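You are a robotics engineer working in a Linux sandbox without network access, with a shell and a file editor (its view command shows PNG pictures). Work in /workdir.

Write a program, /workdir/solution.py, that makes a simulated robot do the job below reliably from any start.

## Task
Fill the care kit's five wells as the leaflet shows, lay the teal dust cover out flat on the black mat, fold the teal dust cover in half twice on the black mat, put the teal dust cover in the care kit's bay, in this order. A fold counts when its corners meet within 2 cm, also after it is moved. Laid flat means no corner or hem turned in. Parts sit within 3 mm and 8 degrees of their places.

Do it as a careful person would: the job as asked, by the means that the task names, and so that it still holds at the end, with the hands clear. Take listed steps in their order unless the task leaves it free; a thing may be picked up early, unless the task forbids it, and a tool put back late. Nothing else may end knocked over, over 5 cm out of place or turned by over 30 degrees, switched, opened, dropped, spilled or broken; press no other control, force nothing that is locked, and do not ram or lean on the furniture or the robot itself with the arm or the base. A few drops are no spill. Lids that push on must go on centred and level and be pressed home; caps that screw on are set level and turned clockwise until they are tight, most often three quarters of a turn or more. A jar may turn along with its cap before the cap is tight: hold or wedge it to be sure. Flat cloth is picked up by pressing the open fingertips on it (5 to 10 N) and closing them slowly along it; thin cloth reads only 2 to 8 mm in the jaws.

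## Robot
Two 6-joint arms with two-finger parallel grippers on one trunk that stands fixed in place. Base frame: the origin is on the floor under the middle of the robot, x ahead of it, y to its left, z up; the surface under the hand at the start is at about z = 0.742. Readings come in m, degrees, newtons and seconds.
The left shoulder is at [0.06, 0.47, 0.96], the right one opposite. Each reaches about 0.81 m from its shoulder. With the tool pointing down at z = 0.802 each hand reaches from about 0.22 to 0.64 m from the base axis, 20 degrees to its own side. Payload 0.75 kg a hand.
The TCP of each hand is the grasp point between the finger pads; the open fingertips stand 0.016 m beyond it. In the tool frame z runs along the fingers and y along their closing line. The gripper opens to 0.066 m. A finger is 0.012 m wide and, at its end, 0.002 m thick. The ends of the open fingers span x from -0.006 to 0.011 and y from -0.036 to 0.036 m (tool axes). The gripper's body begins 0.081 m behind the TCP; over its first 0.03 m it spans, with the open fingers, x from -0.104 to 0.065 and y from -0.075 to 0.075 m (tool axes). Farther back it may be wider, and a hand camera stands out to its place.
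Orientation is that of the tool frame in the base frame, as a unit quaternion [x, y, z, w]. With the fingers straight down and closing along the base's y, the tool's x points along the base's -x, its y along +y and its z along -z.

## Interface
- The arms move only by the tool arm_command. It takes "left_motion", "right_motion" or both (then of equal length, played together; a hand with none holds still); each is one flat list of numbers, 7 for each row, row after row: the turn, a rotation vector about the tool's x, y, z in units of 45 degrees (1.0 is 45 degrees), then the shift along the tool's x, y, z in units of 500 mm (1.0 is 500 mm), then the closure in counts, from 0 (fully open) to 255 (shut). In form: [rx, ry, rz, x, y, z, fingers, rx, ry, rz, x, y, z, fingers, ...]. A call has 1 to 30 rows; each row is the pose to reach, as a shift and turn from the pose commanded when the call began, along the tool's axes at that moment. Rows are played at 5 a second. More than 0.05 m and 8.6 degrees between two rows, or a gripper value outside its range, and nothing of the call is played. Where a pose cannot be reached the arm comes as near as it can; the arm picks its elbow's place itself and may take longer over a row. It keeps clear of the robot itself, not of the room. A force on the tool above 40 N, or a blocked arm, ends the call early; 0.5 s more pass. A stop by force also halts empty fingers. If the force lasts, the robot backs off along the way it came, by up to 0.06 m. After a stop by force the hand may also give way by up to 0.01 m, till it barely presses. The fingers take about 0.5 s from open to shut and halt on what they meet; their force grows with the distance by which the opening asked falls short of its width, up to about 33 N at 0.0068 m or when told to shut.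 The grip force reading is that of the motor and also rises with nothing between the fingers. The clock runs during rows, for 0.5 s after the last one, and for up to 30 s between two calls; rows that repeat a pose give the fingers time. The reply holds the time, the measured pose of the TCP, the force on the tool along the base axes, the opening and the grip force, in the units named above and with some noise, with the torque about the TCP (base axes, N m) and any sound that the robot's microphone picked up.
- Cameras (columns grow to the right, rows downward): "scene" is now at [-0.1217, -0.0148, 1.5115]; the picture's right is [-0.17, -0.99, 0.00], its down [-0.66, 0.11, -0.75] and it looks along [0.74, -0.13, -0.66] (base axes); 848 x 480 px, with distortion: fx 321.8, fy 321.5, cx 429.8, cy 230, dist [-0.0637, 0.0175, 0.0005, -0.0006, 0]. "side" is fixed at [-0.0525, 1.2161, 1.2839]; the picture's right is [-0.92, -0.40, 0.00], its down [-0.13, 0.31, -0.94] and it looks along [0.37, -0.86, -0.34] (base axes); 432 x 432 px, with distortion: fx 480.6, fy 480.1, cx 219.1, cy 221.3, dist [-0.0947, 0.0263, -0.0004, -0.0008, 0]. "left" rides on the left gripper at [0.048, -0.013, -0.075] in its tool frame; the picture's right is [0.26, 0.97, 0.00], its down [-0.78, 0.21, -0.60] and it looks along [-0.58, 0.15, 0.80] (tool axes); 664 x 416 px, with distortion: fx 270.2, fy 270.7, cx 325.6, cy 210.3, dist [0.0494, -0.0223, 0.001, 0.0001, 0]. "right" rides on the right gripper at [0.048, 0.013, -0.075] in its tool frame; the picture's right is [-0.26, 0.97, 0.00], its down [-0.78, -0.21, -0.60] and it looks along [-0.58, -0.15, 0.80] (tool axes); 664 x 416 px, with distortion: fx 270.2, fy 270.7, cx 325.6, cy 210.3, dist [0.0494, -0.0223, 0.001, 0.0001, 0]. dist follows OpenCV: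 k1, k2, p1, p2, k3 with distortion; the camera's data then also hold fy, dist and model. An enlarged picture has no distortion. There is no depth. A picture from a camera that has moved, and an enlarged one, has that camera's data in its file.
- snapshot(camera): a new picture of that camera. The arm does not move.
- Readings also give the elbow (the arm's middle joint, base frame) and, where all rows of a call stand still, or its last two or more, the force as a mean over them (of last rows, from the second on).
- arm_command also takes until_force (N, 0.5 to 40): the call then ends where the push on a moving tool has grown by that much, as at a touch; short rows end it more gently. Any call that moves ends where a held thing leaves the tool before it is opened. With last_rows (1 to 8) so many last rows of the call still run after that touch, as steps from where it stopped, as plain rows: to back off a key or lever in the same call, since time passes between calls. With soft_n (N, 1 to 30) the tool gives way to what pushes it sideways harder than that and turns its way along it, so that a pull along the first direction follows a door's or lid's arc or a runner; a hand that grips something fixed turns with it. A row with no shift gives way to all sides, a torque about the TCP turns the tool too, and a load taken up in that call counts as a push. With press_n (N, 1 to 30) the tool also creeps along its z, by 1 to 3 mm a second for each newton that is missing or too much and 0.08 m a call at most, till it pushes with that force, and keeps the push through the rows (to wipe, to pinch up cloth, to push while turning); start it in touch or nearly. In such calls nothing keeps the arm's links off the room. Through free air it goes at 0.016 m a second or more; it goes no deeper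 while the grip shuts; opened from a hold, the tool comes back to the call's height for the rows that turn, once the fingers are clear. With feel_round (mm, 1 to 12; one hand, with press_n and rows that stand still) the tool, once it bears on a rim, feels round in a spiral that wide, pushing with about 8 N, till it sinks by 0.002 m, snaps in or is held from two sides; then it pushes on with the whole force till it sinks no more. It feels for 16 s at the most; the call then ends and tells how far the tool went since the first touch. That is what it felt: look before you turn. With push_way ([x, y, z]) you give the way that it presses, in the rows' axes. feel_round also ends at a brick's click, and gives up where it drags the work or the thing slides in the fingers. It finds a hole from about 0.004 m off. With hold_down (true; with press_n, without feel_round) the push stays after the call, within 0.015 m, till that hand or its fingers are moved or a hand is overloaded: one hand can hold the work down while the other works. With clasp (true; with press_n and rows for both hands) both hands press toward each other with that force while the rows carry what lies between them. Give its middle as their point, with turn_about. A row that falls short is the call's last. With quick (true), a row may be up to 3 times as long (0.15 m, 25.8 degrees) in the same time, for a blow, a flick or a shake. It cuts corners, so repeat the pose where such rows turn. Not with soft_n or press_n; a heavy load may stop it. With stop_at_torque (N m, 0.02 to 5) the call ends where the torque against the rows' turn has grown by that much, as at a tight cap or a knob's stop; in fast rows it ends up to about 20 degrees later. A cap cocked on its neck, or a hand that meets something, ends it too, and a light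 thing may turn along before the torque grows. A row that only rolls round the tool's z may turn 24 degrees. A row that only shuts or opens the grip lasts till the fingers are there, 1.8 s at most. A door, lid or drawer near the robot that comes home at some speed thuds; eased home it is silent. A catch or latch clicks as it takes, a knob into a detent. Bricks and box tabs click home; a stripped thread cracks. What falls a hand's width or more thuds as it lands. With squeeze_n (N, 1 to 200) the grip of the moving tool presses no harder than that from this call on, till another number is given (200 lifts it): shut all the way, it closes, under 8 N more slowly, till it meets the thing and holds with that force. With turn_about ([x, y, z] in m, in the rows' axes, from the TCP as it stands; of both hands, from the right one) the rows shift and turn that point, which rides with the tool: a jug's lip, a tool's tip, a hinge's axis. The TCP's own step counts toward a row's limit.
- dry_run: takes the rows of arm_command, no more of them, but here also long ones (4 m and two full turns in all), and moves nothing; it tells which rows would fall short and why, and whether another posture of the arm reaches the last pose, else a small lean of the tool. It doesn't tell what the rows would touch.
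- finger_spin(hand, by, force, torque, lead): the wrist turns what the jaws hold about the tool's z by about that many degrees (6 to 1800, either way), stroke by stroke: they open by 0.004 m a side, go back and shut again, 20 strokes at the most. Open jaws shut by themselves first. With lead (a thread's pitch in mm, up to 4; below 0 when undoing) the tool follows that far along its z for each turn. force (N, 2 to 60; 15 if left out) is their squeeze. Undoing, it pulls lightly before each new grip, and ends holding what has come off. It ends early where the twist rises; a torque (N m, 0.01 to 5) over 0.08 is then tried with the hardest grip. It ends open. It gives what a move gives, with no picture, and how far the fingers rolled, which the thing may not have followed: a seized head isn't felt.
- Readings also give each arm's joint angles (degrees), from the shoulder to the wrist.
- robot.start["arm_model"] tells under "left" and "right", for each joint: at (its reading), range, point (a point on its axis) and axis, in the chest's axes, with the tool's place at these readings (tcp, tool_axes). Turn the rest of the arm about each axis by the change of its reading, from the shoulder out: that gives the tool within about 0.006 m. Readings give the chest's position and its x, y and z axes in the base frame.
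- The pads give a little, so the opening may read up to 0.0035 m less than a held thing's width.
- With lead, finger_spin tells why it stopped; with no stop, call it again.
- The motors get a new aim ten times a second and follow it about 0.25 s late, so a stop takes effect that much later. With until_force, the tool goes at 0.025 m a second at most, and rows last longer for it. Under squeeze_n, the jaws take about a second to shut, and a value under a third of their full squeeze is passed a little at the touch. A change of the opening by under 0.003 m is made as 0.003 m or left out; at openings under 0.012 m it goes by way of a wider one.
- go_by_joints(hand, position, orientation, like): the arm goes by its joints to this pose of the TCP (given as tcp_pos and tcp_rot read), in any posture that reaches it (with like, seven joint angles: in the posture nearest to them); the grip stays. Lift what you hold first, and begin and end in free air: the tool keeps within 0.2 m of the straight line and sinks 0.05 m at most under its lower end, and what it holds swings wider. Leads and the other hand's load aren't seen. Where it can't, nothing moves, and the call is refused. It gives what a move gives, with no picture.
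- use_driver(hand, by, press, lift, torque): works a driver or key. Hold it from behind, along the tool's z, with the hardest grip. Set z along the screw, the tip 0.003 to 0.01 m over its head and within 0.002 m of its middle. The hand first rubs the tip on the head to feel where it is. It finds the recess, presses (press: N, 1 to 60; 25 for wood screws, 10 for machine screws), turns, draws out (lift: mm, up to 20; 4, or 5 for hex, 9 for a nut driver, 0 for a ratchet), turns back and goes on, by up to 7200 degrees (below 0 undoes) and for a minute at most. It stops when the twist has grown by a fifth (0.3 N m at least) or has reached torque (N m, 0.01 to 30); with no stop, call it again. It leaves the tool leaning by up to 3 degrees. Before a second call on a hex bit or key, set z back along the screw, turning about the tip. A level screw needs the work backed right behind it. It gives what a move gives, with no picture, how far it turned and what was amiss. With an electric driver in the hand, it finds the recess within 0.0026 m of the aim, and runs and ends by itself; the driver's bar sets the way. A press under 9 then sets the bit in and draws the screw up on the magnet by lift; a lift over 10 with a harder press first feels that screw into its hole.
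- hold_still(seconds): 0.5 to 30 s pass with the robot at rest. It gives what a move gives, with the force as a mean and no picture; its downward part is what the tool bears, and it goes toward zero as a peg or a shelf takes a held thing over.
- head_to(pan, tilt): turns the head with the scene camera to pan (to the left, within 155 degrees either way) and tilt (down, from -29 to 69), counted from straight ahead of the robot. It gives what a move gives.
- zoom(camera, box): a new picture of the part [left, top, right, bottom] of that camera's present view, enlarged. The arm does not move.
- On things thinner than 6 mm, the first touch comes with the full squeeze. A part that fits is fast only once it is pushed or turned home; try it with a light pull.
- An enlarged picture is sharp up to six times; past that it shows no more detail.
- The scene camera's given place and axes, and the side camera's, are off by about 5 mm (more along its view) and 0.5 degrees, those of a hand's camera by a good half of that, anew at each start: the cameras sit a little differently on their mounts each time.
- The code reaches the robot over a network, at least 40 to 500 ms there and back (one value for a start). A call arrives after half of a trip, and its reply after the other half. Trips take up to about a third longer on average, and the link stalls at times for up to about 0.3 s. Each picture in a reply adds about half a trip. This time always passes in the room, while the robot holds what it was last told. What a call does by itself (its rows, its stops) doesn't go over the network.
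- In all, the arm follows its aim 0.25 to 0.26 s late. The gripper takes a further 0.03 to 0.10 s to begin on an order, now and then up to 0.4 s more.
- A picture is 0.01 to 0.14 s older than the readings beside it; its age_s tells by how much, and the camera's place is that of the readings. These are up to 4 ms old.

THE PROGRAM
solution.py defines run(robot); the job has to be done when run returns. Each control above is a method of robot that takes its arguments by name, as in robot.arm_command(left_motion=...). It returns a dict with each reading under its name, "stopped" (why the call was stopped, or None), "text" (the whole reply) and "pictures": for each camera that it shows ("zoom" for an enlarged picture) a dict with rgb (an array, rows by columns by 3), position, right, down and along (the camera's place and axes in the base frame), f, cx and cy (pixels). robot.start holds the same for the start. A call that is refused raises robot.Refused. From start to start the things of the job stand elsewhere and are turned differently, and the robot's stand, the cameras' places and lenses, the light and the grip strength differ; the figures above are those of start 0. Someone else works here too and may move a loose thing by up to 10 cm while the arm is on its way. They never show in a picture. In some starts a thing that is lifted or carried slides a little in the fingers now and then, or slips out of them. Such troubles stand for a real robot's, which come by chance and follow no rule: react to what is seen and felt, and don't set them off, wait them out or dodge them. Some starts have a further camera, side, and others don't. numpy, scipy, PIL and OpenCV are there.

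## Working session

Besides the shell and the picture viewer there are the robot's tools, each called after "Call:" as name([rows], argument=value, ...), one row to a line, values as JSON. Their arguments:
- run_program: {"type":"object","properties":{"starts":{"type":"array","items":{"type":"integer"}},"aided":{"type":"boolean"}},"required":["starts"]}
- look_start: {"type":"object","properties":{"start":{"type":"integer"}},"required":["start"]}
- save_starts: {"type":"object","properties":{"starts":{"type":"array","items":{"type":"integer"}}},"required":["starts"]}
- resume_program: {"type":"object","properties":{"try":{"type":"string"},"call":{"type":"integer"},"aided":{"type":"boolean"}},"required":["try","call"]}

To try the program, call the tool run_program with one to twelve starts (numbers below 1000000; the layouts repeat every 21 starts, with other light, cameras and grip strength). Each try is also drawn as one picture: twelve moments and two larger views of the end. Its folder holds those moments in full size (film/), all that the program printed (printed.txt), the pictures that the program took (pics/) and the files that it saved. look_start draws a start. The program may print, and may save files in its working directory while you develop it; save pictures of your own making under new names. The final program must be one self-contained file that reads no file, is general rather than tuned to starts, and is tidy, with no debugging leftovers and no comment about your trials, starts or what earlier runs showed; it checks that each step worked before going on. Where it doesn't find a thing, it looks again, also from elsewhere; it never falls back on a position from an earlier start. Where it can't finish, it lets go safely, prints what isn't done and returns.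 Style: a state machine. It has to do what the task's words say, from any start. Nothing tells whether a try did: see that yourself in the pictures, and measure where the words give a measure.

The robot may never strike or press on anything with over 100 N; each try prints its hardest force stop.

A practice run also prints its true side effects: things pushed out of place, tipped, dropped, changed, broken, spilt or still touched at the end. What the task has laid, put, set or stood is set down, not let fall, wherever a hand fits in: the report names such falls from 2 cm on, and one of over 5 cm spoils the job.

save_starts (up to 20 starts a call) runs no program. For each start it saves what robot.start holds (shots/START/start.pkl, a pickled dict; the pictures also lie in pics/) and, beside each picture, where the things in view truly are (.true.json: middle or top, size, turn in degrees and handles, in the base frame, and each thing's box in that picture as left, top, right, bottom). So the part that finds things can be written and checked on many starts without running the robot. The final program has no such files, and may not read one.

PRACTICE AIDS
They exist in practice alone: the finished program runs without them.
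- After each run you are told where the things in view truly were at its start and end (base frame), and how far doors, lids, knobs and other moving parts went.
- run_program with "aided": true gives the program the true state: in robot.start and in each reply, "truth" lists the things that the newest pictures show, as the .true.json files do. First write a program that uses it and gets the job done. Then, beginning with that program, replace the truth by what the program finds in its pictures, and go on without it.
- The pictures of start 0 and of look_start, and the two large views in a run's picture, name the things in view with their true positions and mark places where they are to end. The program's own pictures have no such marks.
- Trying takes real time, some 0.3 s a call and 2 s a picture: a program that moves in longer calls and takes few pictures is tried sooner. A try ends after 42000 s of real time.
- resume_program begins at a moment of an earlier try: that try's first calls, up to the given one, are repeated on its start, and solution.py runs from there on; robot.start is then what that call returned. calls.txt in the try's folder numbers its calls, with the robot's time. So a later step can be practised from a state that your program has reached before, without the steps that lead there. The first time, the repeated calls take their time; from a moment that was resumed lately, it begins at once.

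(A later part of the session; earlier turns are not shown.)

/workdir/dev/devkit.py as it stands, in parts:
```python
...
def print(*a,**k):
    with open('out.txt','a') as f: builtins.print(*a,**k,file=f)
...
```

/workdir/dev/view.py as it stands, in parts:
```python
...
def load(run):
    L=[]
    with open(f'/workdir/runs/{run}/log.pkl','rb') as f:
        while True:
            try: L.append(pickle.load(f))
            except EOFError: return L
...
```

```bash
cd /workdir/dev; sed -n 1,330p p8_job.py
```

```text
# ---------------------------------------------------------------- the job

class Job:
    def __init__(self, robot):
        self.rig = Rig(robot)
        self.mat = None
        self.blocks = []
        self.holder = None
        self.lays = 0
        self.cloth = None
        self.missed = []
        self.kit, self.leaflet, self.heap_block = None, [], []
        self.places, self.packed, self.tries = {}, set(), collections.Counter()
        self.number = self.move = self.load = self.head_sighting = None

    def rest_pose(self, name):
        arm = self.rig[name]
        bearing = SIDE[name] * 30
        return at(arm.shoulder[:2] + 0.28 * way(bearing), 1.06), attitude(bearing)

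    def survey(self):
        rig = self.rig
        for name in HANDS:
            rig.jump(name, rig[name].posture(*self.rest_pose(name)))
        for pan, tilt in ((0, 48), (-15, 44), (15, 44), (0, 56)):
            rig.turn_head(pan, tilt)
            mat = find_mat(rig.look("scene"))
            if mat is None:
                continue
            camera = rig.enlarge(at(mat.outline(0.04), MAT_Z))
            fitted = fit_head(camera, mat)
            if fitted is not None:
                true, self.mat = fitted
                rig.head_turn, rig.head_shift = camera.axes.T @ true.axes, (true.pos - camera.pos) @ camera.axes
                rig.head = rig.head.placed(true.axes, true.pos)
                return "calibrate"
        raise Trouble("the black mat is not in sight")

    def calibrate(self):
        rig = self.rig
        for name in HANDS:
            arm, cameras = rig[name], []
            for attempt in range(3):
                for q, _ in lookouts(arm, self.mat, 10 if attempt == 0 else 6, attempt):
                    rig.jump(name, q)
                    cameras.append(rig.look(name))
                misfit = fit_arm(arm, self.mat, cameras)
                if misfit < 0.5:
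                    break
            else:
                raise Trouble(f"the {name} arm could not be calibrated")
            print(f"{name} arm calibrated to {misfit:.2f} px")
            rig.jump(name, arm.posture(*self.rest_pose(name)))
        return "next_item"

    def resting(self, names):
        """The rest poses of those of these hands that are elsewhere."""
        return {name: self.rest_pose(name) for name in names if length(self.rig[name].pose[0] - self.rest_pose(name)[0]) > 0.04}

    def park(self, names=HANDS):
        if self.resting(names):
            travel(self.rig, self.resting(names), self.blocks)

    # ------------------------------------------------------------ filling the wells

    def on_table(self, point):
        x, y = self.mat.local(point)
        return -0.24 < x < 0.42 and abs(y) < 0.7 and all(block.aside(np.asarray(point)) > 0 for block in self.leaflet)

    def base_at(self, point):
        """The height of what would bear a thing here; None off the table."""
        if not self.on_table(point):
            return None
        if self.kit.block.aside(point) < 0:
            return FLOOR_Z if (point[:2] - self.kit.centre) @ self.kit.axes[0] > 0.035 else WELL_Z + 0.002
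        return MAT_Z if (abs(self.mat.local(point)) < MAT_HALF).all() else TABLE_Z

    def around(self, number):
        """All that stands on the table, but for this item and the case."""
        return self.leaflet + self.heap_block + [block_of(ITEMS[k], place) for k, place in self.places.items() if k != number]

    def screens(self, kit):
        return [hull_points(ITEMS[k], kit.seat(k), WELL_Z - FLOOR_Z + 0.004) for k in self.packed]

    def see_half(self, side):
        corners = self.mat.place([[x, side * y] for x in (-0.24, 0.27) for y in (-0.1, 0.66)])
        return self.rig.enlarge(np.vstack([at(corners, TABLE_Z), at(corners, TABLE_Z + 0.08)]))

    def see_kit(self):
        """Finds the case; returns the picture that shows it."""
        for side in (-1, 1, -1):
            camera = self.see_half(side)
            for guess in filter(None, (find_kit(camera, self.on_table), self.kit)):
                kit, shares = fit_kit(camera, guess, self.screens(guess))
                if shares.sum() > 1.2:
                    self.kit = kit
                    hook("kit", self, camera, shares)
                    return camera
        raise Trouble("the care kit is not in sight")

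    def seated(self, camera, number):
        item, seat = ITEMS[number], self.kit.seat(number)
        sighting = sight_near(camera, item, seat, 0.0)
        if sighting is None:
            return False
        place, share = fit_place(item, [sighting], seat, np.diag([0.0007, 0.0007, 0.01]))
        hook("seated", self, number, place.foot - seat.foot, share)
        return share > 0.3 and length(place.foot - seat.foot) < 0.007

    def see_table(self):
        """Finds the leaflet, the case, the containers and the heap of the dust cover."""
        self.leaflet = self.leaflet or find_leaflet(self.rig.head, self.mat)
        cameras = [self.see_kit()]
        self.packed = {k for k in range(len(ITEMS)) if self.seated(cameras[0], k)}
        self.places = {k: self.kit.seat(k) for k in self.packed}
        if len(self.packed) < len(ITEMS):
            cameras.append(self.see_half(1))
            hook("left", self, cameras[1])
            self.see_items(cameras)
            heaps = [find_cloth(camera) for camera in cameras]
            self.heap_block = [Heap(heap) for heap in heaps if heap is not None]
        else:
            self.heap_block = []
        self.blocks = self.around(None) + [self.kit.block]

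    def see_items(self, cameras):
        for k in set(range(len(ITEMS))) - set(self.places):
            fits = [fit for fit in (find_item(camera, ITEMS[k], self.base_at) for camera in cameras) if fit]
            if fits:
                self.places[k] = max(fits, key=lambda fit: fit[0])[1]
                hook("found", self, k, fits)

    def next_item(self):
        self.park()
        self.see_table()
        waiting = [k for k in range(len(ITEMS)) if k not in self.packed and self.tries[k] < 7]
        if not waiting:
            self.heap_block = []
            self.blocks = self.around(None) + [self.kit.block]
            return "inspect"
        self.number = waiting[0]
        self.tries[self.number] += 1
        return "plan_item" if self.number in self.places else "search"

    def search(self):
        """Looks for a container with the hand cameras, from above."""
        rig, (x, y) = self.rig, self.mat.centre
        for name, spot in (("left", (x - 0.1, y + 0.45)), ("left", (x + 0.05, y + 0.3)), ("left", (x, max(y, 0.0))),
                           ("right", (x, min(y, 0.0))), ("right", (x - 0.05, y - 0.4))):
            goal = leaned(rig[name], at(spot, 0.98), attitude(rig[name].bearing(spot), -10))
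            travel(rig, {name: goal, **self.resting([OTHER[name]])}, self.blocks, FULL_OPENING)
            self.see_items([rig.look(name)])
            if self.number in self.places:
                return "plan_item"
        self.tries[self.number] += 3
        raise Trouble(f"the {ITEMS[self.number].name} is not in sight")

    def free_spots(self, item, blocks, cost):
        """Level places with room round them, the cheapest first."""
        spots = Grid(self.mat.centre - [0.17, 0.25], self.mat.centre + [0.14, 0.58], 0.02).xy.reshape(-1, 2)
        room = np.min([block.aside(spots) for block in blocks], 0) - item.radius
        edge = abs((abs(self.mat.local(spots)) - MAT_HALF).max(1)) - item.radius
        costs = np.where((room > 0.025) & (edge > 0.006), cost(spots) + 40 * np.maximum(0.07 - room, 0), np.inf)
        return [at(spots[k], self.base_at(spots[k])) for k in np.argsort(costs)[:24] if costs[k] < np.inf]

    def moves(self):
        """Ways to get the container into its well or nearer to that, the most direct first."""
        item, place, seat = ITEMS[self.number], self.places[self.number], self.kit.seat(self.number)
        arms, others = list(self.rig.arms.values()), self.around(self.number)
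        blocks = others + [self.kit.block] * bool(self.kit.block.aside(middle_of(item, place)) > 0)

        def stretch(spots):
            return sum(40 * np.maximum(length(spots - arm.shoulder[:2]) - 0.55, 0) for arm in arms) + 8 * abs(spots[:, 0] - 0.38)

        if stands(place):
            yield plan_move(arms, item, place, seat, others, True)
        for spot in self.free_spots(item, others + [self.kit.block], stretch):
            move = length(spot - place.foot) > 0.03 and plan_move(arms, item, place, Place(spot, UP), blocks)
            if move and plan_move(arms, item, move.goal, seat, others, True):
                yield move
        near = self.free_spots(item, others + [self.kit.block],
                               lambda spots: 10 * length(spots - [0.38, np.clip(place.foot[1], -0.35, 0.45)]))[::3]
        for spot in near:
            yield plan_move(arms, item, place, Place(spot, UP), blocks)
        for spot, arm in itertools.product(near, arms):
            yield plan_move([arm], item, place, lying(item, spot, arm.bearing(spot) + 180, spot[2]), blocks)

    def plan_item(self):
        self.move = next(filter(None, self.moves()), None)
        if self.move is None:
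            self.tries[self.number] += 3
            raise Trouble(f"no hand can take the {ITEMS[self.number].name} where it is")
        hook("plan", self)
        return "grasp"

    def grasp(self):
        """Looks at the container again from just above, and takes it."""
        rig, move, item, place = self.rig, self.move, ITEMS[self.number], self.places[self.number]
        name, arm, opening = move.name, rig[move.name], clear_opening(item)
        upright_on_base = place.axis[2] > 0.999 and self.kit.block.aside(place.foot) > 0
        sightings = [] if upright_on_base else [sight_near(rig.enlarge(hull_points(item, place), 12), item, place, 0.01)]
        above = block_of(item, place).top + (0.015 if upright_on_base else 0.06)
        hover = lifted(arm, grip_pose(place, move.take, move.height, move.depth), above)
        self.blocks = self.around(None) + [self.kit.block]
        travel(rig, {name: hover, **self.resting([OTHER[name]])}, self.blocks, opening, 0.87)
        camera = rig.look(name)
        sightings.append(sight_near(camera, item, place, 0.01 if upright_on_base else 0.05))
        if None in sightings:
            raise Trouble(f"the {item.name} is no longer where it was")
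        if upright_on_base:
            seen, share = fit_place(item, sightings, place, 0.01 * np.eye(3)[:2])
        else:
            seen, share = fit_place(item, sightings, place, 0.02 * np.eye(3), 15 * np.eye(3))
        hook("grasp", self, camera, place, seen, share)
        if share < 0.3:
            raise Trouble(f"the {item.name} does not stand as it did")
        self.places[self.number] = seen
        if length(middle_of(item, seen) - middle_of(item, place)) > 0.01 or seen.axis @ place.axis < 0.985:
            self.tries[self.number] += 1
            return "plan_item" if self.tries[self.number] < 7 else "next_item"
        pose = grip_pose(seen, swing_onto(place.axis, seen.axis) @ move.take, move.height, move.depth)
        if not rig.move({name: [pose]}, 0.08):
            raise Trouble(f"the hand was stopped at the {item.name}")
        rig.settle({name: pose}, 0.0012, 2)
        for _ in range(2):
            if rig.jaws([name], 0.0, squeeze_n=SQUEEZE):
                break
        if not grips(arm, item):
            self.release(opening)
            raise Slip(f"the fingers missed the {item.name}")
        camera = rig.look(name)
        sighting = sight_near(camera, item, seen, 0.005)
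        if upright_on_base and sighting is not None:
            seen = fit_place(item, [sighting], seen, 0.0004 * np.eye(3)[:2])[0]
        self.load = Load(arm, item, seen, camera)
        hook("held", self, camera)
        return "deliver"

    def bring(self, place, axes):
        """Carries the load to this place in the air."""
        load, name = self.load, self.move.name
        goal = load.pose_for(place, axes)
        goal = leaned(load.arm, goal[0] + goal[1] @ TIP, goal[1], 0.587)
        lowest = load.arm.tip[2] + 0.025
        postures = route(self.rig, {name: goal}, self.around(self.number) + [self.kit.block],
                         lowest + np.arange(0, 0.17, 0.02), load.points)
        carry_along(self.rig, postures)
        if not load.held():
            raise Slip(f"the {load.item.name} has slipped")
        self.rig.arrive(postures)

    def deliver(self):
        """Carries the container to just above its goal, and looks how it sits in the hand."""
        move, load = self.move, self.load
        goal = self.kit.seat(self.number, WELL_Z + 0.032) if move.packs else Place(move.goal.foot + 0.02 * UP, move.goal.axis)
        self.bring(goal, move.put)
        camera = self.rig.look(move.name)
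        hook("over", self, camera)
        load.review(camera)
        if not move.packs:
            return "set_down"
        grown = load.item._replace(radius=load.item.radius + 0.0015)
        kit, shares = fit_kit(camera, self.kit, self.screens(self.kit) + [hull_points(grown, load.place, -0.002)])
        hook("wells", self, kit, shares)
        if shares[self.number] > 0.4 or shares.sum() > 0.8:
            self.kit = kit
            return "insert"
        self.tries[self.number] += 1
        self.bring(Place(self.places[self.number].foot + 0.02 * UP, UP), move.take)
        self.move = move._replace(goal=self.places[self.number], put=move.take, packs=False)
        return "set_down"

    def lower(self, place, rows):
        """Takes the load on to a place just below; returns by how much it stays above it."""
        rig, name = self.rig, self.move.name
        rig.send({name: rig.creep(name, self.load.pose_for(place, self.move.put), rows)})
        hook("lowered", self, place)
        if not self.load.held():
            raise Slip(f"the {self.load.item.name} has slipped")
        return self.load.place.foot[2] - place.foot[2]

    def release(self, opening):
        name, self.load = self.move.name, None
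        self.rig.move({name: [self.rig[name].pose]}, opening=opening, squeeze_n=200)

    def set_down(self):
        goal = self.move.goal
        self.lower(Place(goal.foot + 0.006 * UP, goal.axis), 2)
        for depth in (0.002, 0.005):
            if self.lower(Place(goal.foot - depth * UP, goal.axis), 2) > 0.0015:
                break
        seen = self.load.place
        self.places[self.number] = Place(at(seen.foot, goal.foot[2]), goal.axis)
        self.release(clear_opening(ITEMS[self.number]))
        return "plan_item" if stands(goal) and self.tries[self.number] == 1 else "next_item"

    def feel_for_well(self):
        """Lets the foot of the load circle on the rim till it sinks; True if it has."""
        rig, load, name = self.rig, self.load, self.move.name
        rig.move({name: [load.arm.pose]})
        rig.send({name: [np.r_[load.arm.aim, load.arm.grip]] * 3}, press_n=9, feel_round=4, push_way=(-load.axis).tolist())
        load.arm.aim, load.arm.adrift = load.arm.q - load.arm.play(load.arm.q)[0], True
        hook("felt", self)
        return not load.review(rig.look(name)) and load.place.foot[2] < WELL_Z - 0.003

    def insert(self):
        """Lowers the container into its well, feeling for it if it meets the rim, and presses it home."""
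        rig, number, load, name = self.rig, self.number, self.load, self.move.name
        for height, rows in ((0.015, 3), (0.007, 2)):
            self.lower(self.kit.seat(number, WELL_Z + height), rows)
        rig.settle({name: load.pose_for(self.kit.seat(number, WELL_Z + 0.005), self.move.put)}, 0.0008, 2)
        blocked = any(self.lower(self.kit.seat(number, WELL_Z - depth), 2) > 0.0027 for depth in (0.0, 0.0035, 0.008))
        if not blocked or self.feel_for_well():
            for depth in (0.002, 0.005):
                if self.lower(Place(at(load.place.foot, FLOOR_Z - depth), UP), 3) > 0.002:
                    break
            camera = rig.look(name)
            hook("home", self, camera)
            if not load.review(camera) and load.place.foot[2] < FLOOR_Z + 0.012:
                self.places[number] = self.kit.seat(number)
                self.packed.add(number)
                self.release(clear_opening(load.item, True))
                self.blocks = self.around(None) + [self.kit.block]
                return "next_item"
        self.tries[number] += 1
        if self.tries[number] >= 7:
            raise Trouble(f"the {load.item.name} does not go into its well")
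        return "deliver"
```

```bash
cd /workdir/dev; sed -n 330,600p p8_job.py
```

```text
    def recover_item(self):
        """Puts back what the hand still holds, and starts on the container afresh."""
        if self.load is not None and self.load.held():
            place = self.places[self.number]
            self.bring(Place(place.foot + 0.02 * UP, place.axis), self.move.take)
            self.move = self.move._replace(goal=place, put=self.move.take, packs=False)
            self.set_down()
        elif self.load is not None:
            self.release(clear_opening(self.load.item))
            self.rig.wait(2.0)
        return "next_item"

    # ------------------------------------------------------------ spreading the cloth

    def see_cloth(self, tag):
        for grow in ((0.04, 0.08), (0.2, 0.45)):
            camera = self.rig.enlarge(at(self.mat.place((MAT_HALF + grow) * [[-1, -1], [1, -1], [1, 1], [-1, 1]]), MAT_Z))
            self.cloth = find_cloth(camera)
            hook("see", self, camera, tag)
            if self.cloth is not None and (self.holder or not self.cloth.cut_off):
                break
        if self.cloth is None:
            raise Trouble("the dust cover is not in sight")
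        return self.cloth

    def lies_flat(self, cloth):
        corners = cloth.corners()
        sides = length(corners - np.roll(corners, -1, 0)) - np.tile(CLOTH, 2)
        print("flat?", round(cloth.area / CLOTH.prod(), 3), sides.round(3), abs(self.mat.local(corners)).max(0).round(3))
        return cloth.area > 0.95 * CLOTH.prod() and abs(sides).max() < 0.02 and (abs(self.mat.local(corners)) < MAT_HALF).all()

    def inspect(self):
        self.holder = None
        self.park()
        cloth = self.see_cloth("inspect")
        if self.lies_flat(cloth):
            print("the dust cover lies flat")
            return "fold_once"
        hems = cloth.long_hems()
        print("hems", [round(hem[0], 2) for hem in hems])
        for doubt, *tips in hems:
            if doubt < 1.5 and self.lays < 4:
                pinches = self.plan_pair(cloth, tips)
                if pinches:
                    self.lays += 1
                    return "lay_flat" if self.take(pinches) else "inspect"
        self.lays = 0
        return "pick_up"

    def plan_pair(self, cloth, tips):
        """Pinches for the left and the right hand at these two tips, or None."""
        pinches = {}
        for name, tip in zip(HANDS, tips):
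            pinches[name] = plan_tip_pinch(self.rig[name], cloth, tip, self.blocks)
        if None in pinches.values():
            return None
        gap = between_hands(*(plan.pose() for plan in pinches.values()))
        return pinches if gap > 0.02 else None

    def take(self, pinches):
        """Pinches the cloth; unless every hand gets hold of it, they all put it down again."""
        if len(pinch(self.rig, pinches, self.blocks)) == len(pinches):
            self.missed = []
            return True
        print("a pinch missed the dust cover")
        self.missed += [plan.point for plan in pinches.values()]
        self.put_down(pinches)
        return False

    def put_down(self, names):
        rig = self.rig
        held = [name for name in names if holds(rig[name])]
        if held:
            rig.move({name: [leaned(rig[name], at(rig[name].tip, MAT_Z + 0.012), rig[name].pose[1], 0.585)] for name in held}, 0.1)
        let_go(rig, dict.fromkeys(names, np.zeros(2)))

    def pick_up(self):
        """Takes the tip that looks most like a corner."""
        cloth, options = self.cloth, []
        for tip, name in itertools.product(cloth.tips, HANDS):
            plan = plan_tip_pinch(self.rig[name], cloth, tip, self.blocks)
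            if plan:
                missed = sum(length(point - plan.point) < 0.03 for point in self.missed)
                options.append((max(tip.angle, 100) / 20 + 10 * tip.clutter + 0.3 * plan.cost + missed, name, plan))
        if not options:
            raise Trouble("no hand can pinch the dust cover where it lies")
        _, name, plan = min(options, key=lambda option: option[0])
        if not self.take({name: plan}):
            return "inspect"
        self.holder = name
        return "trail"

    def trail(self):
        """Lets the cloth hang from one hand and trails it over the mat: what hung lowest is a corner."""
        rig, name = self.rig, self.holder
        arm, side, middle = rig[name], SIDE[name], self.mat.centre
        spot, direction = np.array([middle[0] - 0.1, np.clip(-0.16 * side, middle[1] - 0.17, middle[1] + 0.17)]), way(72 * side)
        azimuth, tip = azimuth_of(arm.pose[1]), arm.tip
        carry(rig, {name: [upright(arm, tip + 0.12 * UP, azimuth), upright(arm, at((tip[:2] + spot) / 2, 1.1), azimuth),
                           upright(arm, at(spot, 1.27), arm.bearing(spot))]}, 0.18)
        rig.wait(1.0)
        carry(rig, {name: [upright(arm, at(spot + direction * out, z), arm.bearing(spot))
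                           for out, z in ((0.1, 1.2), (0.22, 1.09), (0.33, 0.99), (0.44, 0.95))]})
        self.direction = direction
        return "take_tail"

    def tail_of(self, cloth):
        tip = min(cloth.tips, key=lambda tip: tip.point @ self.direction)
        outermost = cloth.points[np.argmin(cloth.points @ self.direction)]
        return tip if (tip.point - outermost) @ self.direction < 0.015 else cloth.tip_at(outermost)

    def take_tail(self):
        rig, name, other = self.rig, self.holder, OTHER[self.holder]
        cloth = self.see_cloth("tail")
        tail = self.tail_of(cloth)
        reach = length(at(tail.point, MAT_Z) - rig[name].tip)
        print("tail", tail, "reach", reach)
        if reach > 0.455:
            for _ in range(3):
                plan = plan_tip_pinch(rig[other], cloth, tail, self.blocks)
                if plan is None:
                    break
                if pinch(rig, {other: plan}, self.blocks):
                    return "lay_diagonal"
                let_go(rig, {other: -self.direction})
                self.park([other])
                cloth = self.see_cloth("tail")
                tail = self.tail_of(cloth)
        self.heap(tail.point + self.direction * min(0.28, 0.7 * reach))
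        for _ in range(3):
            self.park()
            cloth = self.see_cloth("tail2")
            tail = self.tail_of(cloth)
            plans = [(plan_tip_pinch(rig[hand], cloth, tail, self.blocks), hand) for hand in HANDS]
            plans = sorted((option for option in plans if option[0]), key=lambda option: option[0].cost)
            if not plans:
                break
            if self.take({plans[0][1]: plans[0][0]}):
                self.holder = plans[0][1]
                return "trail"
        return "inspect"

    def heap(self, place):
        """Sets what the holding hand has down on the mat."""
        name, self.holder = self.holder, None
        arm = self.rig[name]
        place = self.mat.place(np.clip(self.mat.local(place), 0.07 - MAT_HALF, MAT_HALF - 0.07))
        carry(self.rig, {name: [upright(arm, at(place, MAT_Z + 0.04), azimuth_of(arm.pose[1]))]}, 0.16)
        let_go(self.rig, {name: np.zeros(2)}, 0.04)

    def carry_pair(self, steps, azimuths, speed=0.13):
        """Both hands, level with each other, through steps of (x, y, z, distance between them)."""
        carry(self.rig, {name: [upright(self.rig[name], [x, y + SIDE[name] * apart / 2, z], azimuths[name])
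                                for x, y, z, apart in steps] for name in HANDS}, speed)

    def lay_diagonal(self):
        """Held by two opposite corners, the cloth lands as two triangles, with a long hem on top."""
        rig, (x, y) = self.rig, self.mat.centre + [0, 0.02]
        azimuths = {name: -45 * SIDE[name] for name in HANDS}
        middle = (rig["left"].tip + rig["right"].tip) / 2
        self.carry_pair([(x - 0.06, (middle[1] + y) / 2, 1.0, 0.38), (x - 0.12, y, 1.05, 0.44), (x - 0.2, y, 1.03, 0.475)], azimuths)
        rig.wait(0.7)
        self.carry_pair([(x - 0.19, y, 0.99, 0.475), (x + 0.04, y, 0.78, 0.475), (x + 0.09, y, 0.76, 0.475),
                         (x + 0.1, y, 0.752, 0.475)], azimuths, 0.11)
        let_go(rig, {name: way(45 * SIDE[name]) for name in HANDS})
        return "inspect"

    def lay_flat(self):
        """Held by the ends of a long hem, the cloth hangs open and is drawn out over the mat."""
        rig, (x, y) = self.rig, self.mat.centre - [0, 0.015 * np.sign(self.mat.centre[1]) - 0.005]
        between = rig["left"].tip - rig["right"].tip
        azimuths = {name: azimuth_of(rig[name].pose[1]) + 90 - heading(between) for name in HANDS}
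        middle, apart = rig["right"].tip + between / 2, CLOTH[1] - 0.024
        self.carry_pair([(middle[0] / 2 + 0.19, (middle[1] + y) / 2, 0.98, min(length(between), apart)),
                         (x - 0.13, y, 1.09, apart), (x - 0.21, y, 1.07, apart)], azimuths)
        rig.wait(0.7)
        hook("hung", self)
        self.carry_pair([(x - 0.19, y, 1.03, apart), (x + 0.03, y, 0.815, apart), (x + 0.085, y, 0.772, apart),
                         (x + 0.11, y, 0.756, apart + 0.004), (x + 0.118, y, 0.75, apart + 0.006)], azimuths, 0.1)
        let_go(rig, {name: way(30 * SIDE[name]) for name in HANDS})
        return "inspect"

    # ------------------------------------------------------------ folding and stowing

    def fold_path(self, name, plan, goal, height):
        """Poses that take a pinched edge over to the goal without dragging the layer below."""
        span, azimuth = length(goal - plan.point), azimuth_of(plan.axes)
        return [upright(self.rig[name], at(plan.point + share * (goal - plan.point), MAT_Z + max(rise * span, height)), azimuth)
                for share, rise in ((0.14, 0.17), (0.4, 0.38), (0.6, 0.38), (0.9, 0.11), (1.0, 0.0))]

    def fold_once(self):
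        """Both hands bring the far corners onto the near ones."""
        rig, cloth = self.rig, self.cloth
        near_left, far_left, far_right, near_right = (cloth.tip_at(corner) for corner in cloth.corners())
        pinches = self.plan_pair(cloth, (far_left, far_right))
        if pinches is None or not self.take(pinches):
            return "inspect"
        goals = {name: tip.point + 0.014 * tip.inward for name, tip in zip(HANDS, (near_left, near_right))}
        carry(rig, {name: self.fold_path(name, pinches[name], goals[name], 0.012) for name in HANDS}, 0.09)
        hook("folded", self, goals)
        let_go(rig, {name: way(180 - 30 * SIDE[name]) for name in HANDS})
        self.park()
        self.see_cloth("fold1")
        return "fold_twice"

    def fold_twice(self):
        """One hand brings the middle of one end of the strip onto the other end."""
        rig, cloth = self.rig, self.cloth
        name = "left" if self.mat.centre[1] > 0 else "right"
        box = cloth.box()
        ends = [box[:2].mean(0), box[2:].mean(0)][::int(SIDE[name])]
        along = unit(ends[1] - ends[0])
        plan = plan_pinch(rig[name], cloth, ends[0] + 0.018 * along, heading(along), self.blocks, 0.044, thickness=0.004)
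        if plan is None or not self.take({name: plan}):
            return None
        goal = ends[1] - 0.015 * along
        carry(rig, {name: self.fold_path(name, plan, goal, 0.016)}, 0.09)
        hook("folded", self, {name: goal})
        let_go(rig, {name: along}, 0.03)
        self.park()
        self.see_cloth("fold2")
        self.direction = along
        return "stow"

    def stow(self):
        """The right hand takes all layers by their free end and draws the packet out in the bay."""
        rig, cloth, arm = self.rig, self.cloth, self.rig["right"]
        box = cloth.box()
        ends = sorted([box[:2].mean(0), box[2:].mean(0)], key=lambda end: -end @ self.direction)
        along = unit(ends[1] - ends[0])
        plan = plan_pinch(arm, cloth, ends[0] + 0.02 * along, heading(along), self.blocks, 0.055, thickness=0.008)
        if plan is None or not self.take({"right": plan}):
            return None
        x, y = self.bay
        azimuth = azimuth_of(plan.axes)
        turned = azimuth + wrap(-heading(along), 180)
        turned += 180 * (wrap(turned - 10) < -90) * (abs(turned + 180 - azimuth) < 120)
        carry(rig, {"right": [upright(arm, at(plan.point + 0.08 * along, 0.86), azimuth),
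                              upright(arm, at(plan.point + 0.16 * along, 1.0), azimuth),
                              upright(arm, [x - 0.04, y + 0.15, 1.02], (azimuth + turned) / 2),
                              upright(arm, [x - 0.1, y, 1.0], turned)]}, 0.11)
        rig.wait(1.0)
        carry(rig, {"right": [upright(arm, [x + ahead, y, z], turned)
                              for ahead, z in ((-0.09, 0.96), (0.06, 0.8), (0.095, 0.772), (0.11, 0.762))]}, 0.09)
        let_go(rig, {"right": np.zeros(2)}, 0.035)
        self.park()
        hook("bay", self)
        return None

    def recover(self):
        """After a slip: sets down what a hand still holds, and looks afresh."""
        held = [name for name in HANDS if holds(self.rig[name])]
        if len(held) == 1:
            self.holder = held[0]
            let_go(self.rig, {OTHER[held[0]]: np.zeros(2)})
            self.park([OTHER[held[0]]])
            return "trail"
        self.put_down(HANDS)
        return "inspect"
```

```bash
cd /workdir/dev; cat exp9.py; echo ------; cat exp10.py
```

```text
def first(g): return next(iter(g),None)
def shot(job,tag,pts): keep(job,job.rig.enlarge(np.array(pts)),tag); print(tag,corners_txt(job.rig.robot))
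def pair_of(rig,options):
    options={n:list(o) for n,o in options.items()}
    for a,b in sorted(itertools.product(options['left'],options['right']),key=lambda p:p[0].cost+p[1].cost):
        if between_hands(a.pose(),b.pose(),a.opening)>.02: return dict(left=a,right=b)
def edge_of(cloth,point,out):
    st=np.arange(-.05,.05,.0005); return point+out*st[cloth.inside(point+st[:,None]*out)>0].max()
def held_path(rig,plans,steps,spread=0.0):
    # steps: (middle xy, rise, turn)
    mid=np.mean([p.pose(0,0)[0]+p.pose(0,0)[1]@TIP for p in plans.values()],0)
    paths={}
    for n,p in plans.items():
        pos,axes=p.pose(0,0); off=pos+axes@TIP-mid; off[:2]+=unit(off[:2])*spread/2
        paths[n]=[leaned(rig[n],at(xy,mid[2]+rise)+rot(UP*math.radians(t))@off,rot(UP*math.radians(t))@axes,.585) for xy,rise,t in steps]
    return paths
def moved(plan,finger,turn,base):
    p=copy.copy(plan); p.azimuth+=turn; p.base=base; p.point=finger-p.still*way(p.azimuth+90)*p.opening/2; return p
def finger_of(p): return p.point+p.still*way(p.azimuth+90)*p.opening/2
def unpinch(rig,plans,rise,sweep=0):
    P={n:[leaned(rig[n],p.pose(rise+.003*s,.066*s)[0]+p.pose(0,.066*s)[1]@TIP,p.pose(0,.066*s)[1],.587) for s in (.25,.5,.75,1)] for n,p in plans.items()}
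    rig.move(P,speed=.018,opening=.066); hook('open',rig,plans)
    if sweep:
        rig.move({n:[(P[n][-1][0]+at(-p.still*way(p.azimuth+90)*d,z),P[n][-1][1]) for d,z in ((.002,.002),(.055,.002))] for n,p in plans.items()},speed=.04)
    rig.move({n:[leaned(rig[n],rig[n].tip+.06*UP,rig[n].pose[1],.587)] for n in plans},speed=.08)
def crease1(job):
    rig=job.rig; cloth=job.see_cloth('flat'); nl,fl,fr,nr=cloth.corners(); box=cloth.box(); c=job.mat.centre
    across=unit(box[1]-box[0]); along=unit(box[0]-box[3]); opts={}
    for name,near,far in (('left',nl,fl),('right',nr,fr)):
        out=SIDE[name]*along; edge=edge_of(cloth,(near+far)/2-.005*across,out)
        opts[name]=pinch_options(rig[name],edge-out*.014,heading(across),.06,(1,1),0,job.blocks)
    plans=pair_of(rig,opts)
    held=pinch(rig,plans,job.blocks); print('held',held)
    if len(held)<2: return False
    s=-np.sign(c[1]); phi=s*24; n=way(phi); turn=phi-heading(across)
    end=c+[-.028,np.clip(-.14*s-c[1],-.01,.01)]+.072*n; mid=(plans['left'].point+plans['right'].point)/2; top=.128
    carry(rig,held_path(rig,plans,[(mid,.1,0),(end-n*(top+.012),top+.045,turn)],.003),.1)
    rig.wait(.7); shot(job,'hung',[[.3,c[1]-.26,.95],[.5,c[1]+.26,.95],[.5,c[1]-.26,.95],[.3,c[1],.74]])
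    carry(rig,held_path(rig,plans,[(end-n*b,z,turn) for b,z in ((top+.007,top+.01),(.026,.035),(.007,.013),(0,.007))],.003),.08)
    print('laid',corners_txt(rig.robot))
    let_go(rig,{h:n for h in HANDS},.05)
    job.park(); job.see_cloth('fold1'); return True
def strip_axes(cloth):
    (cx,cy),(w,h),a=cv2.minAreaRect(cloth.points.astype(np.float32)); u=way(a if w>h else a+90)
    return np.array([cx,cy]),u,max(w,h),min(w,h)
def press_corner(job,name,corner,inward):
    rig=job.rig; az=rig[name].bearing(corner)
    P=lambda d,z:leaned(rig[name],at(corner+inward*d,MAT_Z+z),attitude(az))
    travel(rig,{name:P(.012,.04)},job.blocks,0.008)
    print('before',corners_txt(rig.robot))
    touch_down(rig,{name:P(.008,.003)},4.0); rig.wait(1.0); print('pressed',corners_txt(rig.robot)); keep(job,rig.look(name),'pressed')
    rig.move({name:[P(.008,.04)]},speed=.06); rig.wait(.5); print('after',corners_txt(rig.robot)); keep(job,rig.look(name),'unpressed')
    job.park()
def plait(job,W=.052):
    rig=job.rig; cloth=job.see_cloth('strip'); c=job.mat.centre; s=-np.sign(c[1])
    mid,u,L,B=strip_axes(cloth); u=u*np.sign(u[1]*-s); n=normal_of(u)*s  # u: from the held end into the strip, n: toward the crease
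    near,far=('right','left') if s>0 else ('left','right'); opts={}; print('strip',mid,u,L,B)
    for name,sg,inset in ((near,-1,.024),(far,1,.022)):
        side=edge_of(cloth,mid-u*(L/2-.06)+sg*n*B/2,sg*n); end=edge_of(cloth,side-sg*n*inset-u*.06,-u)
        opts[name]=[p for p in pinch_options(rig[name],end+u*(W/2-.007),heading(u),W,(0,2),1,job.blocks) if SIDE[name]*wrap(p.azimuth-heading(u))<0]
    plans=pair_of(rig,opts)
    held=pinch(rig,plans,job.blocks); print('held',held,corners_txt(rig.robot))
    if len(held)<2: return False
    F=np.mean([finger_of(p) for p in plans.values()],0); turn=-heading(u); y=np.clip(-.03,c[1]-.15,c[1]+.15); x=c[0]-.275
    carry(rig,held_path(rig,plans,[(F+.06*u,.14,0),((F+.12*u+[x+.1,y])/2,.3,turn/2),([x+.1,y],.42,turn),([x,y],.42,turn)]),.14)
    rig.wait(.6)
    carry(rig,held_path(rig,plans,[([x+a,y],z,turn) for a,z in ((0,.31),(.06,.26),(.2,.24))]),.12)
    shot(job,'hung2',[[.2,-.2,1.05],[.2,.2,1.05],[.2,0,.68],[.5,0,1.05]])
    carry(rig,held_path(rig,plans,[([x+a,y],z,turn) for a,z in ((.325,.235),(.35,.19),(.355,.15))]),.1)
    job.plans,job.u,job.near,job.far,job.s,job.W=plans,u,near,far,s,W
    return True
def unpinch2(rig,plans,rise,sweep,lift=.014):
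    def pose(p,s,ahead=0,up=0):
        out=-p.still*way(p.azimuth+90); pos,axes=p.pose(rise,0); inner=pos+axes@TIP
        axes=attitude(p.azimuth,p.tilt,-p.still*math.degrees(lift/.066)*s+p.still*6.8*(1-s))
        return tip_pose(inner-p.still*axes[:,1]*.033*s+at(out*ahead,up),axes)
    rig.move({n:[pose(p,s) for s in (.25,.5,.75,1)] for n,p in plans.items()},speed=.02,opening=.066); hook('open',rig,plans)
    if sweep:
        rig.move({n:[pose(p,1,a,z) for a,z in ((.002,.003),(.05,.003))] for n,p in plans.items()},speed=.04); print('swept',corners_txt(rig.robot))
    rig.move({n:[leaned(rig[n],rig[n].tip+.06*UP,rig[n].pose[1],.587)] for n in plans},speed=.08)
def fold_back(job,rise,sweep):
    rig=job.rig; plans,u,near,far,s,W=job.plans,job.u,job.near,job.far,job.s,job.W
    cloth=job.see_cloth('half')
    P=cloth.points; sg=-s  # side of the hems
    tipH=P[np.argmax(P@unit([-1,sg]))]; tipC=P[np.argmax(P@unit([-1,-sg]))]; print('free end',tipH,tipC)
    d=unit((rig['left'].tip+rig['right'].tip)[:2]/2-(tipH+tipC)/2); e=normal_of(d)*s; turn=heading(d)-heading(u)
    apart=length(finger_of(plans[near])-finger_of(plans[far]))
    goal={near:tipH+e*.024+d*(W-.007),far:tipH+e*(.024+apart)+d*(W-.007)}; G=(goal[near]+goal[far])/2
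    carry(rig,held_path(rig,plans,[(G+d*a,z,turn) for a,z in ((.115,.135),(.045,.065),(.014,.03),(.003,.016+rise))]),.08)
    ends={h:moved(plans[h],goal[h],turn,MAT_Z+.004) for h in HANDS}
    rig.move({h:[p.pose(rise,0)] for h,p in ends.items()},speed=.03)
    for h in HANDS: status(rig,h,ends[h].pose(rise,0),'  placed')
    print('placed',corners_txt(rig.robot))
    for h in HANDS: keep(job,rig.look(h),'placed'+h[0])
    unpinch2(rig,ends,rise,sweep)
    job.park(); job.see_cloth('fold2'); return True
def spread_out(rig,plans,force):
    # the pinch played backward
    postures={n:[q] for n,q in touch_down(rig,{n:p.pose(0,0) for n,p in plans.items()},force).items()}
    print('  down',corners_txt(rig.robot))
    for n,p in plans.items(): status(rig,n,p.pose(0,0),'  pressed'); keep(JOB,rig.look(n),'placed'+n[0])
    for share in np.linspace(0,1,13)[1:]:
        for n,p in plans.items():
            q=rig[n].solve(*p.pose(0,share*p.opening),postures[n][-1]); postures[n].append(postures[n][-1] if q is None else q)
    rig.send(pressed(rig,postures,{n:p.opening for n,p in plans.items()},(force,force)))
    for n,p in plans.items(): status(rig,n,p.pose(),'  opened')
    hook('open',rig,plans)
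    rig.move({n:[leaned(rig[n],rig[n].tip+.06*UP,rig[n].pose[1],.587)] for n in plans},speed=.08)
def stow(job,W=.06):
    rig=job.rig; cloth=job.see_cloth('packet'); mid,u,L,B=strip_axes(cloth); u=u*np.sign(u[0]); print('packet',mid,u,L,B); n=normal_of(u)
    p=mid+u*(L/2-.04); p=(edge_of(cloth,p+n*B/2,n)+edge_of(cloth,p-n*B/2,-n))/2; end=edge_of(cloth,p+u*.03,u)
    plan=first(pinch_options(rig['right'],end-u*(W/2-.008),heading(u),W,(4,0),-1,job.blocks)); plans={'right':plan}
    if not pinch(rig,plans,job.blocks): return False
    print('lifted',corners_txt(rig.robot))
    F=finger_of(plan); turn=-heading(u); x,y=job.bay; hang=.22-W+.008
    carry(rig,held_path(rig,plans,[(F-u*.04,.09,0),(F-u*.08,hang+.05,0),(F-u*.05,hang+.1,0),([x-.08,y+.12],hang+.1,turn),([x-.11,y],hang+.08,turn),([x-.125,y],hang+.03,turn)]),.12)
    rig.wait(1.0); shot(job,'hung3',[[.3,y-.2,1.0],[.3,y+.2,1.0],[.3,y,.72],[.66,y,.8]])
    carry(rig,held_path(rig,plans,[([x+a,y],z,turn) for a,z in ((-.125,hang+.012),(-.095,hang-.012),(-.025,hang-.05),(.04,.07),(.07,.03),(.073,.008))]),.07)
    ends={'right':moved(plan,np.array([x+.073,y]),turn,MAT_Z+.002)}; print('placed',corners_txt(rig.robot))
    spread_out(rig,ends,3.0)
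    job.park(); hook('bay',job); return True
------
def first(g): return next(iter(g),None)
def shot(job,tag,pts): keep(job,job.rig.enlarge(np.array(pts)),tag); print(tag,corners_txt(job.rig.robot))
def pair_of(rig,options,w=(1,1)):
    options={n:list(o) for n,o in options.items()}
    for a,b in sorted(itertools.product(options['left'],options['right']),key=lambda p:p[0].cost*w[0]+p[1].cost*w[1]):
        if between_hands(a.pose(),b.pose(),a.opening)>.02: return dict(left=a,right=b)
def edge_of(cloth,point,out):
    st=np.arange(-.05,.05,.0005); return point+out*st[cloth.inside(point+st[:,None]*out)>0].max()
def held_path(rig,plans,steps,spread=0.0):
    # steps: (middle xy, rise, turn)
    mid=np.mean([p.pose(0,0)[0]+p.pose(0,0)[1]@TIP for p in plans.values()],0)
    paths={}
    for n,p in plans.items():
        pos,axes=p.pose(0,0); off=pos+axes@TIP-mid; off[:2]+=unit(off[:2])*spread/2
        paths[n]=[leaned(rig[n],at(xy,mid[2]+rise)+rot(UP*math.radians(t))@off,rot(UP*math.radians(t))@axes,.585) for xy,rise,t in steps]
    return paths
def moved(plan,finger,turn,base):
    p=copy.copy(plan); p.azimuth+=turn; p.base=base; p.point=finger-p.still*way(p.azimuth+90)*p.opening/2; return p
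def finger_of(p): return p.point+p.still*way(p.azimuth+90)*p.opening/2
def unpinch(rig,plans,rise,sweep=0):
    P={n:[leaned(rig[n],p.pose(rise+.003*s,.066*s)[0]+p.pose(0,.066*s)[1]@TIP,p.pose(0,.066*s)[1],.587) for s in (.25,.5,.75,1)] for n,p in plans.items()}
    rig.move(P,speed=.018,opening=.066); hook('open',rig,plans)
    if sweep:
        rig.move({n:[(P[n][-1][0]+at(-p.still*way(p.azimuth+90)*d,z),P[n][-1][1]) for d,z in ((.002,.002),(.055,.002))] for n,p in plans.items()},speed=.04)
    rig.move({n:[leaned(rig[n],rig[n].tip+.06*UP,rig[n].pose[1],.587)] for n in plans},speed=.08)
def crease1(job):
    rig=job.rig; cloth=job.see_cloth('flat'); nl,fl,fr,nr=cloth.corners(); box=cloth.box(); c=job.mat.centre
    across=unit(box[1]-box[0]); along=unit(box[0]-box[3]); opts={}
    for name,near,far in (('left',nl,fl),('right',nr,fr)):
        out=SIDE[name]*along; edge=edge_of(cloth,(near+far)/2+.004*across,out)
        opts[name]=pinch_options(rig[name],edge-out*.014,heading(across),.06,(1,1),0,job.blocks)
    plans=pair_of(rig,opts)
    held=pinch(rig,plans,job.blocks); print('held',held)
    if len(held)<2: return False
    s=-np.sign(c[1]); phi=s*24; n=-way(phi); turn=phi-heading(across)
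    end=c+[-.09,np.clip(-.16*s-c[1],-.03,.03)]; mid=(plans['left'].point+plans['right'].point)/2; top=.128
    carry(rig,held_path(rig,plans,[(mid,.1,0),(end-n*(top+.012),top+.045,turn)],.003),.1)
    rig.wait(.7); shot(job,'hung',[[.3,c[1]-.26,.95],[.5,c[1]+.26,.95],[.5,c[1]-.26,.95],[.3,c[1],.74]])
    carry(rig,held_path(rig,plans,[(end-n*b,z,turn) for b,z in ((top+.007,top+.01),(.026,.035),(.007,.013),(0,.007))],.003),.08)
    print('laid',corners_txt(rig.robot))
    let_go(rig,{h:n for h in HANDS},.05)
    job.park(); job.see_cloth('fold1'); return True
def strip_axes(cloth):
    (cx,cy),(w,h),a=cv2.minAreaRect(cloth.points.astype(np.float32)); u=way(a if w>h else a+90)
    return np.array([cx,cy]),u,max(w,h),min(w,h)
def press_corner(job,name,corner,inward):
    rig=job.rig; az=rig[name].bearing(corner)
    P=lambda d,z:leaned(rig[name],at(corner+inward*d,MAT_Z+z),attitude(az))
    travel(rig,{name:P(.012,.04)},job.blocks,0.008)
    print('before',corners_txt(rig.robot))
    touch_down(rig,{name:P(.008,.003)},4.0); rig.wait(1.0); print('pressed',corners_txt(rig.robot)); keep(job,rig.look(name),'pressed')
    rig.move({name:[P(.008,.04)]},speed=.06); rig.wait(.5); print('after',corners_txt(rig.robot)); keep(job,rig.look(name),'unpressed')
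    job.park()
def plait(job,W=.052):
    rig=job.rig; cloth=job.see_cloth('strip'); c=job.mat.centre; s=-np.sign(c[1])
    mid,u,L,B=strip_axes(cloth); u=u*np.sign(u[1]*-s); n=-normal_of(u)*s  # u: from the held end into the strip, n: toward the crease
    near,far=('left','right') if s>0 else ('right','left'); opts={}; print('strip',mid,u,L,B)
    for name,sg,inset in ((near,-1,.018),(far,1,.022)):
        side=edge_of(cloth,mid-u*(L/2-.06)+sg*n*B/2,sg*n); end=edge_of(cloth,side-sg*n*inset-u*.06,-u)
        opts[name]=[p for p in pinch_options(rig[name],end+u*(W/2-.007),heading(u),W,(0,2),1,job.blocks) if SIDE[name]*wrap(p.azimuth-heading(u))<0]
    plans=pair_of(rig,opts,(4,1) if near=='left' else (1,4))
    held=pinch(rig,plans,job.blocks); print('held',held,corners_txt(rig.robot))
    if len(held)<2: return False
    F=np.mean([finger_of(p) for p in plans.values()],0); turn=-heading(u); y=np.clip(-.03,c[1]-.15,c[1]+.15); x=c[0]-.275
    carry(rig,held_path(rig,plans,[(F+.06*u,.14,0),((F+.12*u+[x+.1,y])/2,.3,turn/2),([x+.1,y],.42,turn),([x,y],.42,turn)]),.14)
    rig.wait(.6)
    carry(rig,held_path(rig,plans,[([x+a,y],z,turn) for a,z in ((0,.31),(.06,.26),(.2,.24))]),.12)
    shot(job,'hung2',[[.2,-.2,1.05],[.2,.2,1.05],[.2,0,.68],[.5,0,1.05]])
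    carry(rig,held_path(rig,plans,[([x+a,y],z,turn) for a,z in ((.34,.235),(.37,.19),(.375,.15))]),.1)
    job.plans,job.u,job.near,job.far,job.s,job.W=plans,u,near,far,s,W
    return True
def unpinch2(rig,plans,rise,sweep,lift=.014):
    def pose(p,s,ahead=0,up=0):
        out=-p.still*way(p.azimuth+90); pos,axes=p.pose(rise,0); inner=pos+axes@TIP
        axes=attitude(p.azimuth,p.tilt,-p.still*math.degrees(lift/.066)*s+p.still*6.8*(1-s))
        return tip_pose(inner-p.still*axes[:,1]*.033*s+at(out*ahead,up),axes)
    rig.move({n:[pose(p,s) for s in (.25,.5,.75,1)] for n,p in plans.items()},speed=.02,opening=.066); hook('open',rig,plans)
    if sweep:
        rig.move({n:[pose(p,1,a,z) for a,z in ((.002,.003),(.05,.003))] for n,p in plans.items()},speed=.04); print('swept',corners_txt(rig.robot))
    rig.move({n:[leaned(rig[n],rig[n].tip+.06*UP,rig[n].pose[1],.587)] for n in plans},speed=.08)
def fold_back(job,rise,sweep):
    rig=job.rig; plans,u,near,far,s,W=job.plans,job.u,job.near,job.far,job.s,job.W
    cloth=job.see_cloth('half')
    P=cloth.points; sg=s  # side of the hems
    tipH=P[np.argmax(P@unit([-1,sg]))]; tipC=P[np.argmax(P@unit([-1,-sg]))]; print('free end',tipH,tipC)
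    d=unit((rig['left'].tip+rig['right'].tip)[:2]/2-(tipH+tipC)/2); e=-normal_of(d)*s; turn=heading(d)-heading(u)
    apart=length(finger_of(plans[near])-finger_of(plans[far]))
    goal={near:tipH+e*.018+d*(W-.007),far:tipH+e*(.018+apart)+d*(W-.007)}; G=(goal[near]+goal[far])/2
    carry(rig,held_path(rig,plans,[(G+d*a,z,turn) for a,z in ((.115,.135),(.045,.065),(.014,.03),(.003,.016+rise))]),.08)
    ends={h:moved(plans[h],goal[h],turn,MAT_Z+.004) for h in HANDS}
    spread_out(rig,ends,4.0)
    job.park(); job.see_cloth('fold2'); return True
def spread_out(rig,plans,force):
    # the pinch played backward
    postures={n:[q] for n,q in touch_down(rig,{n:p.pose(0,0) for n,p in plans.items()},force).items()}
    print('  down',corners_txt(rig.robot))
    for n,p in plans.items(): status(rig,n,p.pose(0,0),'  pressed'); keep(JOB,rig.look(n),'placed'+n[0])
    for share in np.linspace(0,1,13)[1:]:
        for n,p in plans.items():
            q=rig[n].solve(*p.pose(0,share*p.opening),postures[n][-1]); postures[n].append(postures[n][-1] if q is None else q)
    rig.send(pressed(rig,postures,{n:p.opening for n,p in plans.items()},(force,force)))
    for n,p in plans.items(): status(rig,n,p.pose(),'  opened')
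    hook('open',rig,plans)
    rig.move({n:[leaned(rig[n],rig[n].tip+.06*UP,rig[n].pose[1],.587)] for n in plans},speed=.08)
def stow(job,W=.06):
    rig=job.rig; cloth=job.see_cloth('packet'); mid,u,L,B=strip_axes(cloth); u=u*np.sign(u[0]); print('packet',mid,u,L,B); n=normal_of(u)
    p=mid+u*(L/2-.04); p=(edge_of(cloth,p+n*B/2,n)+edge_of(cloth,p-n*B/2,-n))/2; end=edge_of(cloth,p+u*.03,u)
    plan=first(pinch_options(rig['right'],end-u*(W/2-.008),heading(u),W,(4,0),-1,job.blocks)); plans={'right':plan}
    if not pinch(rig,plans,job.blocks): return False
    print('lifted',corners_txt(rig.robot))
    F=finger_of(plan); turn=-heading(u); x,y=job.bay; hang=.205
    carry(rig,held_path(rig,plans,[(F-u*.04,.09,0),(F-u*.08,hang+.05,0),(F-u*.05,hang+.1,0),([x-.08,y+.12],hang+.1,turn),([x-.11,y],hang+.08,turn),([x-.125,y],hang+.03,turn)]),.12)
    rig.wait(1.0); shot(job,'hung3',[[.3,y-.2,1.0],[.3,y+.2,1.0],[.3,y,.72],[.66,y,.8]])
    carry(rig,held_path(rig,plans,[([x+a,y],z,turn) for a,z in ((-.125,hang+.012),(-.095,hang-.012),(-.02,hang-.05),(.055,.085),(.092,.035),(.097,.008))]),.07)
    ends={'right':moved(plan,np.array([x+.097,y]),turn,MAT_Z+.002)}; print('placed',corners_txt(rig.robot))
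    let_go(rig,{'right':way(0)},.04)
    job.park(); hook('bay',job); return True
```

```bash
cd /workdir/dev; cat view.py; python3 - <<'E'
import pickle,glob
for r in ['013','014','016','017','018','019','022','023','024']:
  for d in sorted(glob.glob('/workdir/runs/%s_*'%r)):
    tags=[]
    try:
        f=open(d+'/log.pkl','rb')
        while True:
            try: x=pickle.load(f); tags.append(x['tag'])
            except EOFError: break
    except Exception as e: tags=[str(e)]
    print(d,tags)
E
```

```text
import sys,pickle,glob,re,numpy as np,cv2
def load(run):
    L=[]
    with open(f'/workdir/runs/{run}/log.pkl','rb') as f:
        while True:
            try: L.append(pickle.load(f))
            except EOFError: return L
def sheet(ims,n,w,out='a.png'):
    T=[]
    for tag,im in ims:
        h=int(w*482/848); s=min(w/im.shape[1],h/im.shape[0]); r=cv2.resize(im,None,fx=s,fy=s,interpolation=cv2.INTER_AREA); c=np.zeros((h,w,3),np.uint8); c[:r.shape[0],:r.shape[1]]=r[:h,:w]
        cv2.putText(c,tag,(3,13),0,.45,(255,0,0),1); T.append(c)
    while len(T)%n: T.append(T[0]*0)
    cv2.imwrite('/workdir/pics/'+out,np.vstack([np.hstack(T[i:i+n]) for i in range(0,len(T),n)])[...,::-1])
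if __name__=='__main__':
    pat,n,w=sys.argv[1],int(sys.argv[2]),int(sys.argv[3]); ims=[]
    for run in sys.argv[4:]:
        for e in load(run):
            if re.search(pat,e['tag']): ims.append((f"{run.split('start')[1]}:{e['n']} {e['tag']}",e.get('drawn',e['rgb'])))
    sheet(ims,n,w); print(len(ims))
/workdir/runs/013_start3 ['flat', 'downl', 'downr', 'liftl', 'liftr', 'hung', 'fold1', 'downr', 'liftr', 'hung2', 'fold2']
/workdir/runs/014_start3 ['flat', 'downl', 'downr', 'liftl', 'liftr', 'hung', 'fold1', 'downr', 'liftr', 'hung2', 'fold2']
/workdir/runs/016_start3 ['strip0', 'pressed', 'unpressed', 'strip', 'liftl', 'liftr', 'hung2', 'half', 'placedl', 'placedr', 'openl', 'openr', 'fold2']
/workdir/runs/017_start3 ['strip']
/workdir/runs/018_start3 ['strip', 'liftr', 'tent 0.000 0.035', 'tent 0.025 0.030', 'tent 0.050 0.030', 'tent 0.050 0.060', 'tent 0.075 0.030', 'tent 0.020 0.080', 'tent -0.020 0.110']
/workdir/runs/019_start3 ['packet', 'liftr', 'hung3', 'placedr', 'openr', 'bay']
/workdir/runs/022_start3 ['strip', 'Ahover']
/workdir/runs/023_start3 ['strip', 'Ahover', 'Arisen', 'Aslid', 'Ashut', 'strip', 'Bhover', 'Brisen', 'Bslid', 'Bshut', 'strip', 'Chover', 'Crisen', 'Cslid', 'Cshut', 'strip', 'Dhover', 'Drisen', 'Dslid', 'Dshut']
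/workdir/runs/024_start3 ['flat', 'downl', 'downr', 'liftl', 'liftr', 'hung', 'openedl', 'openedr', 'fold1', 'strip', 'before', 'dragged', 'after', 'strip2', 'downl', 'downr', 'liftl', 'liftr', 'hung2', 'hung3', 'openedl', 'openedr', 'fold2']
```

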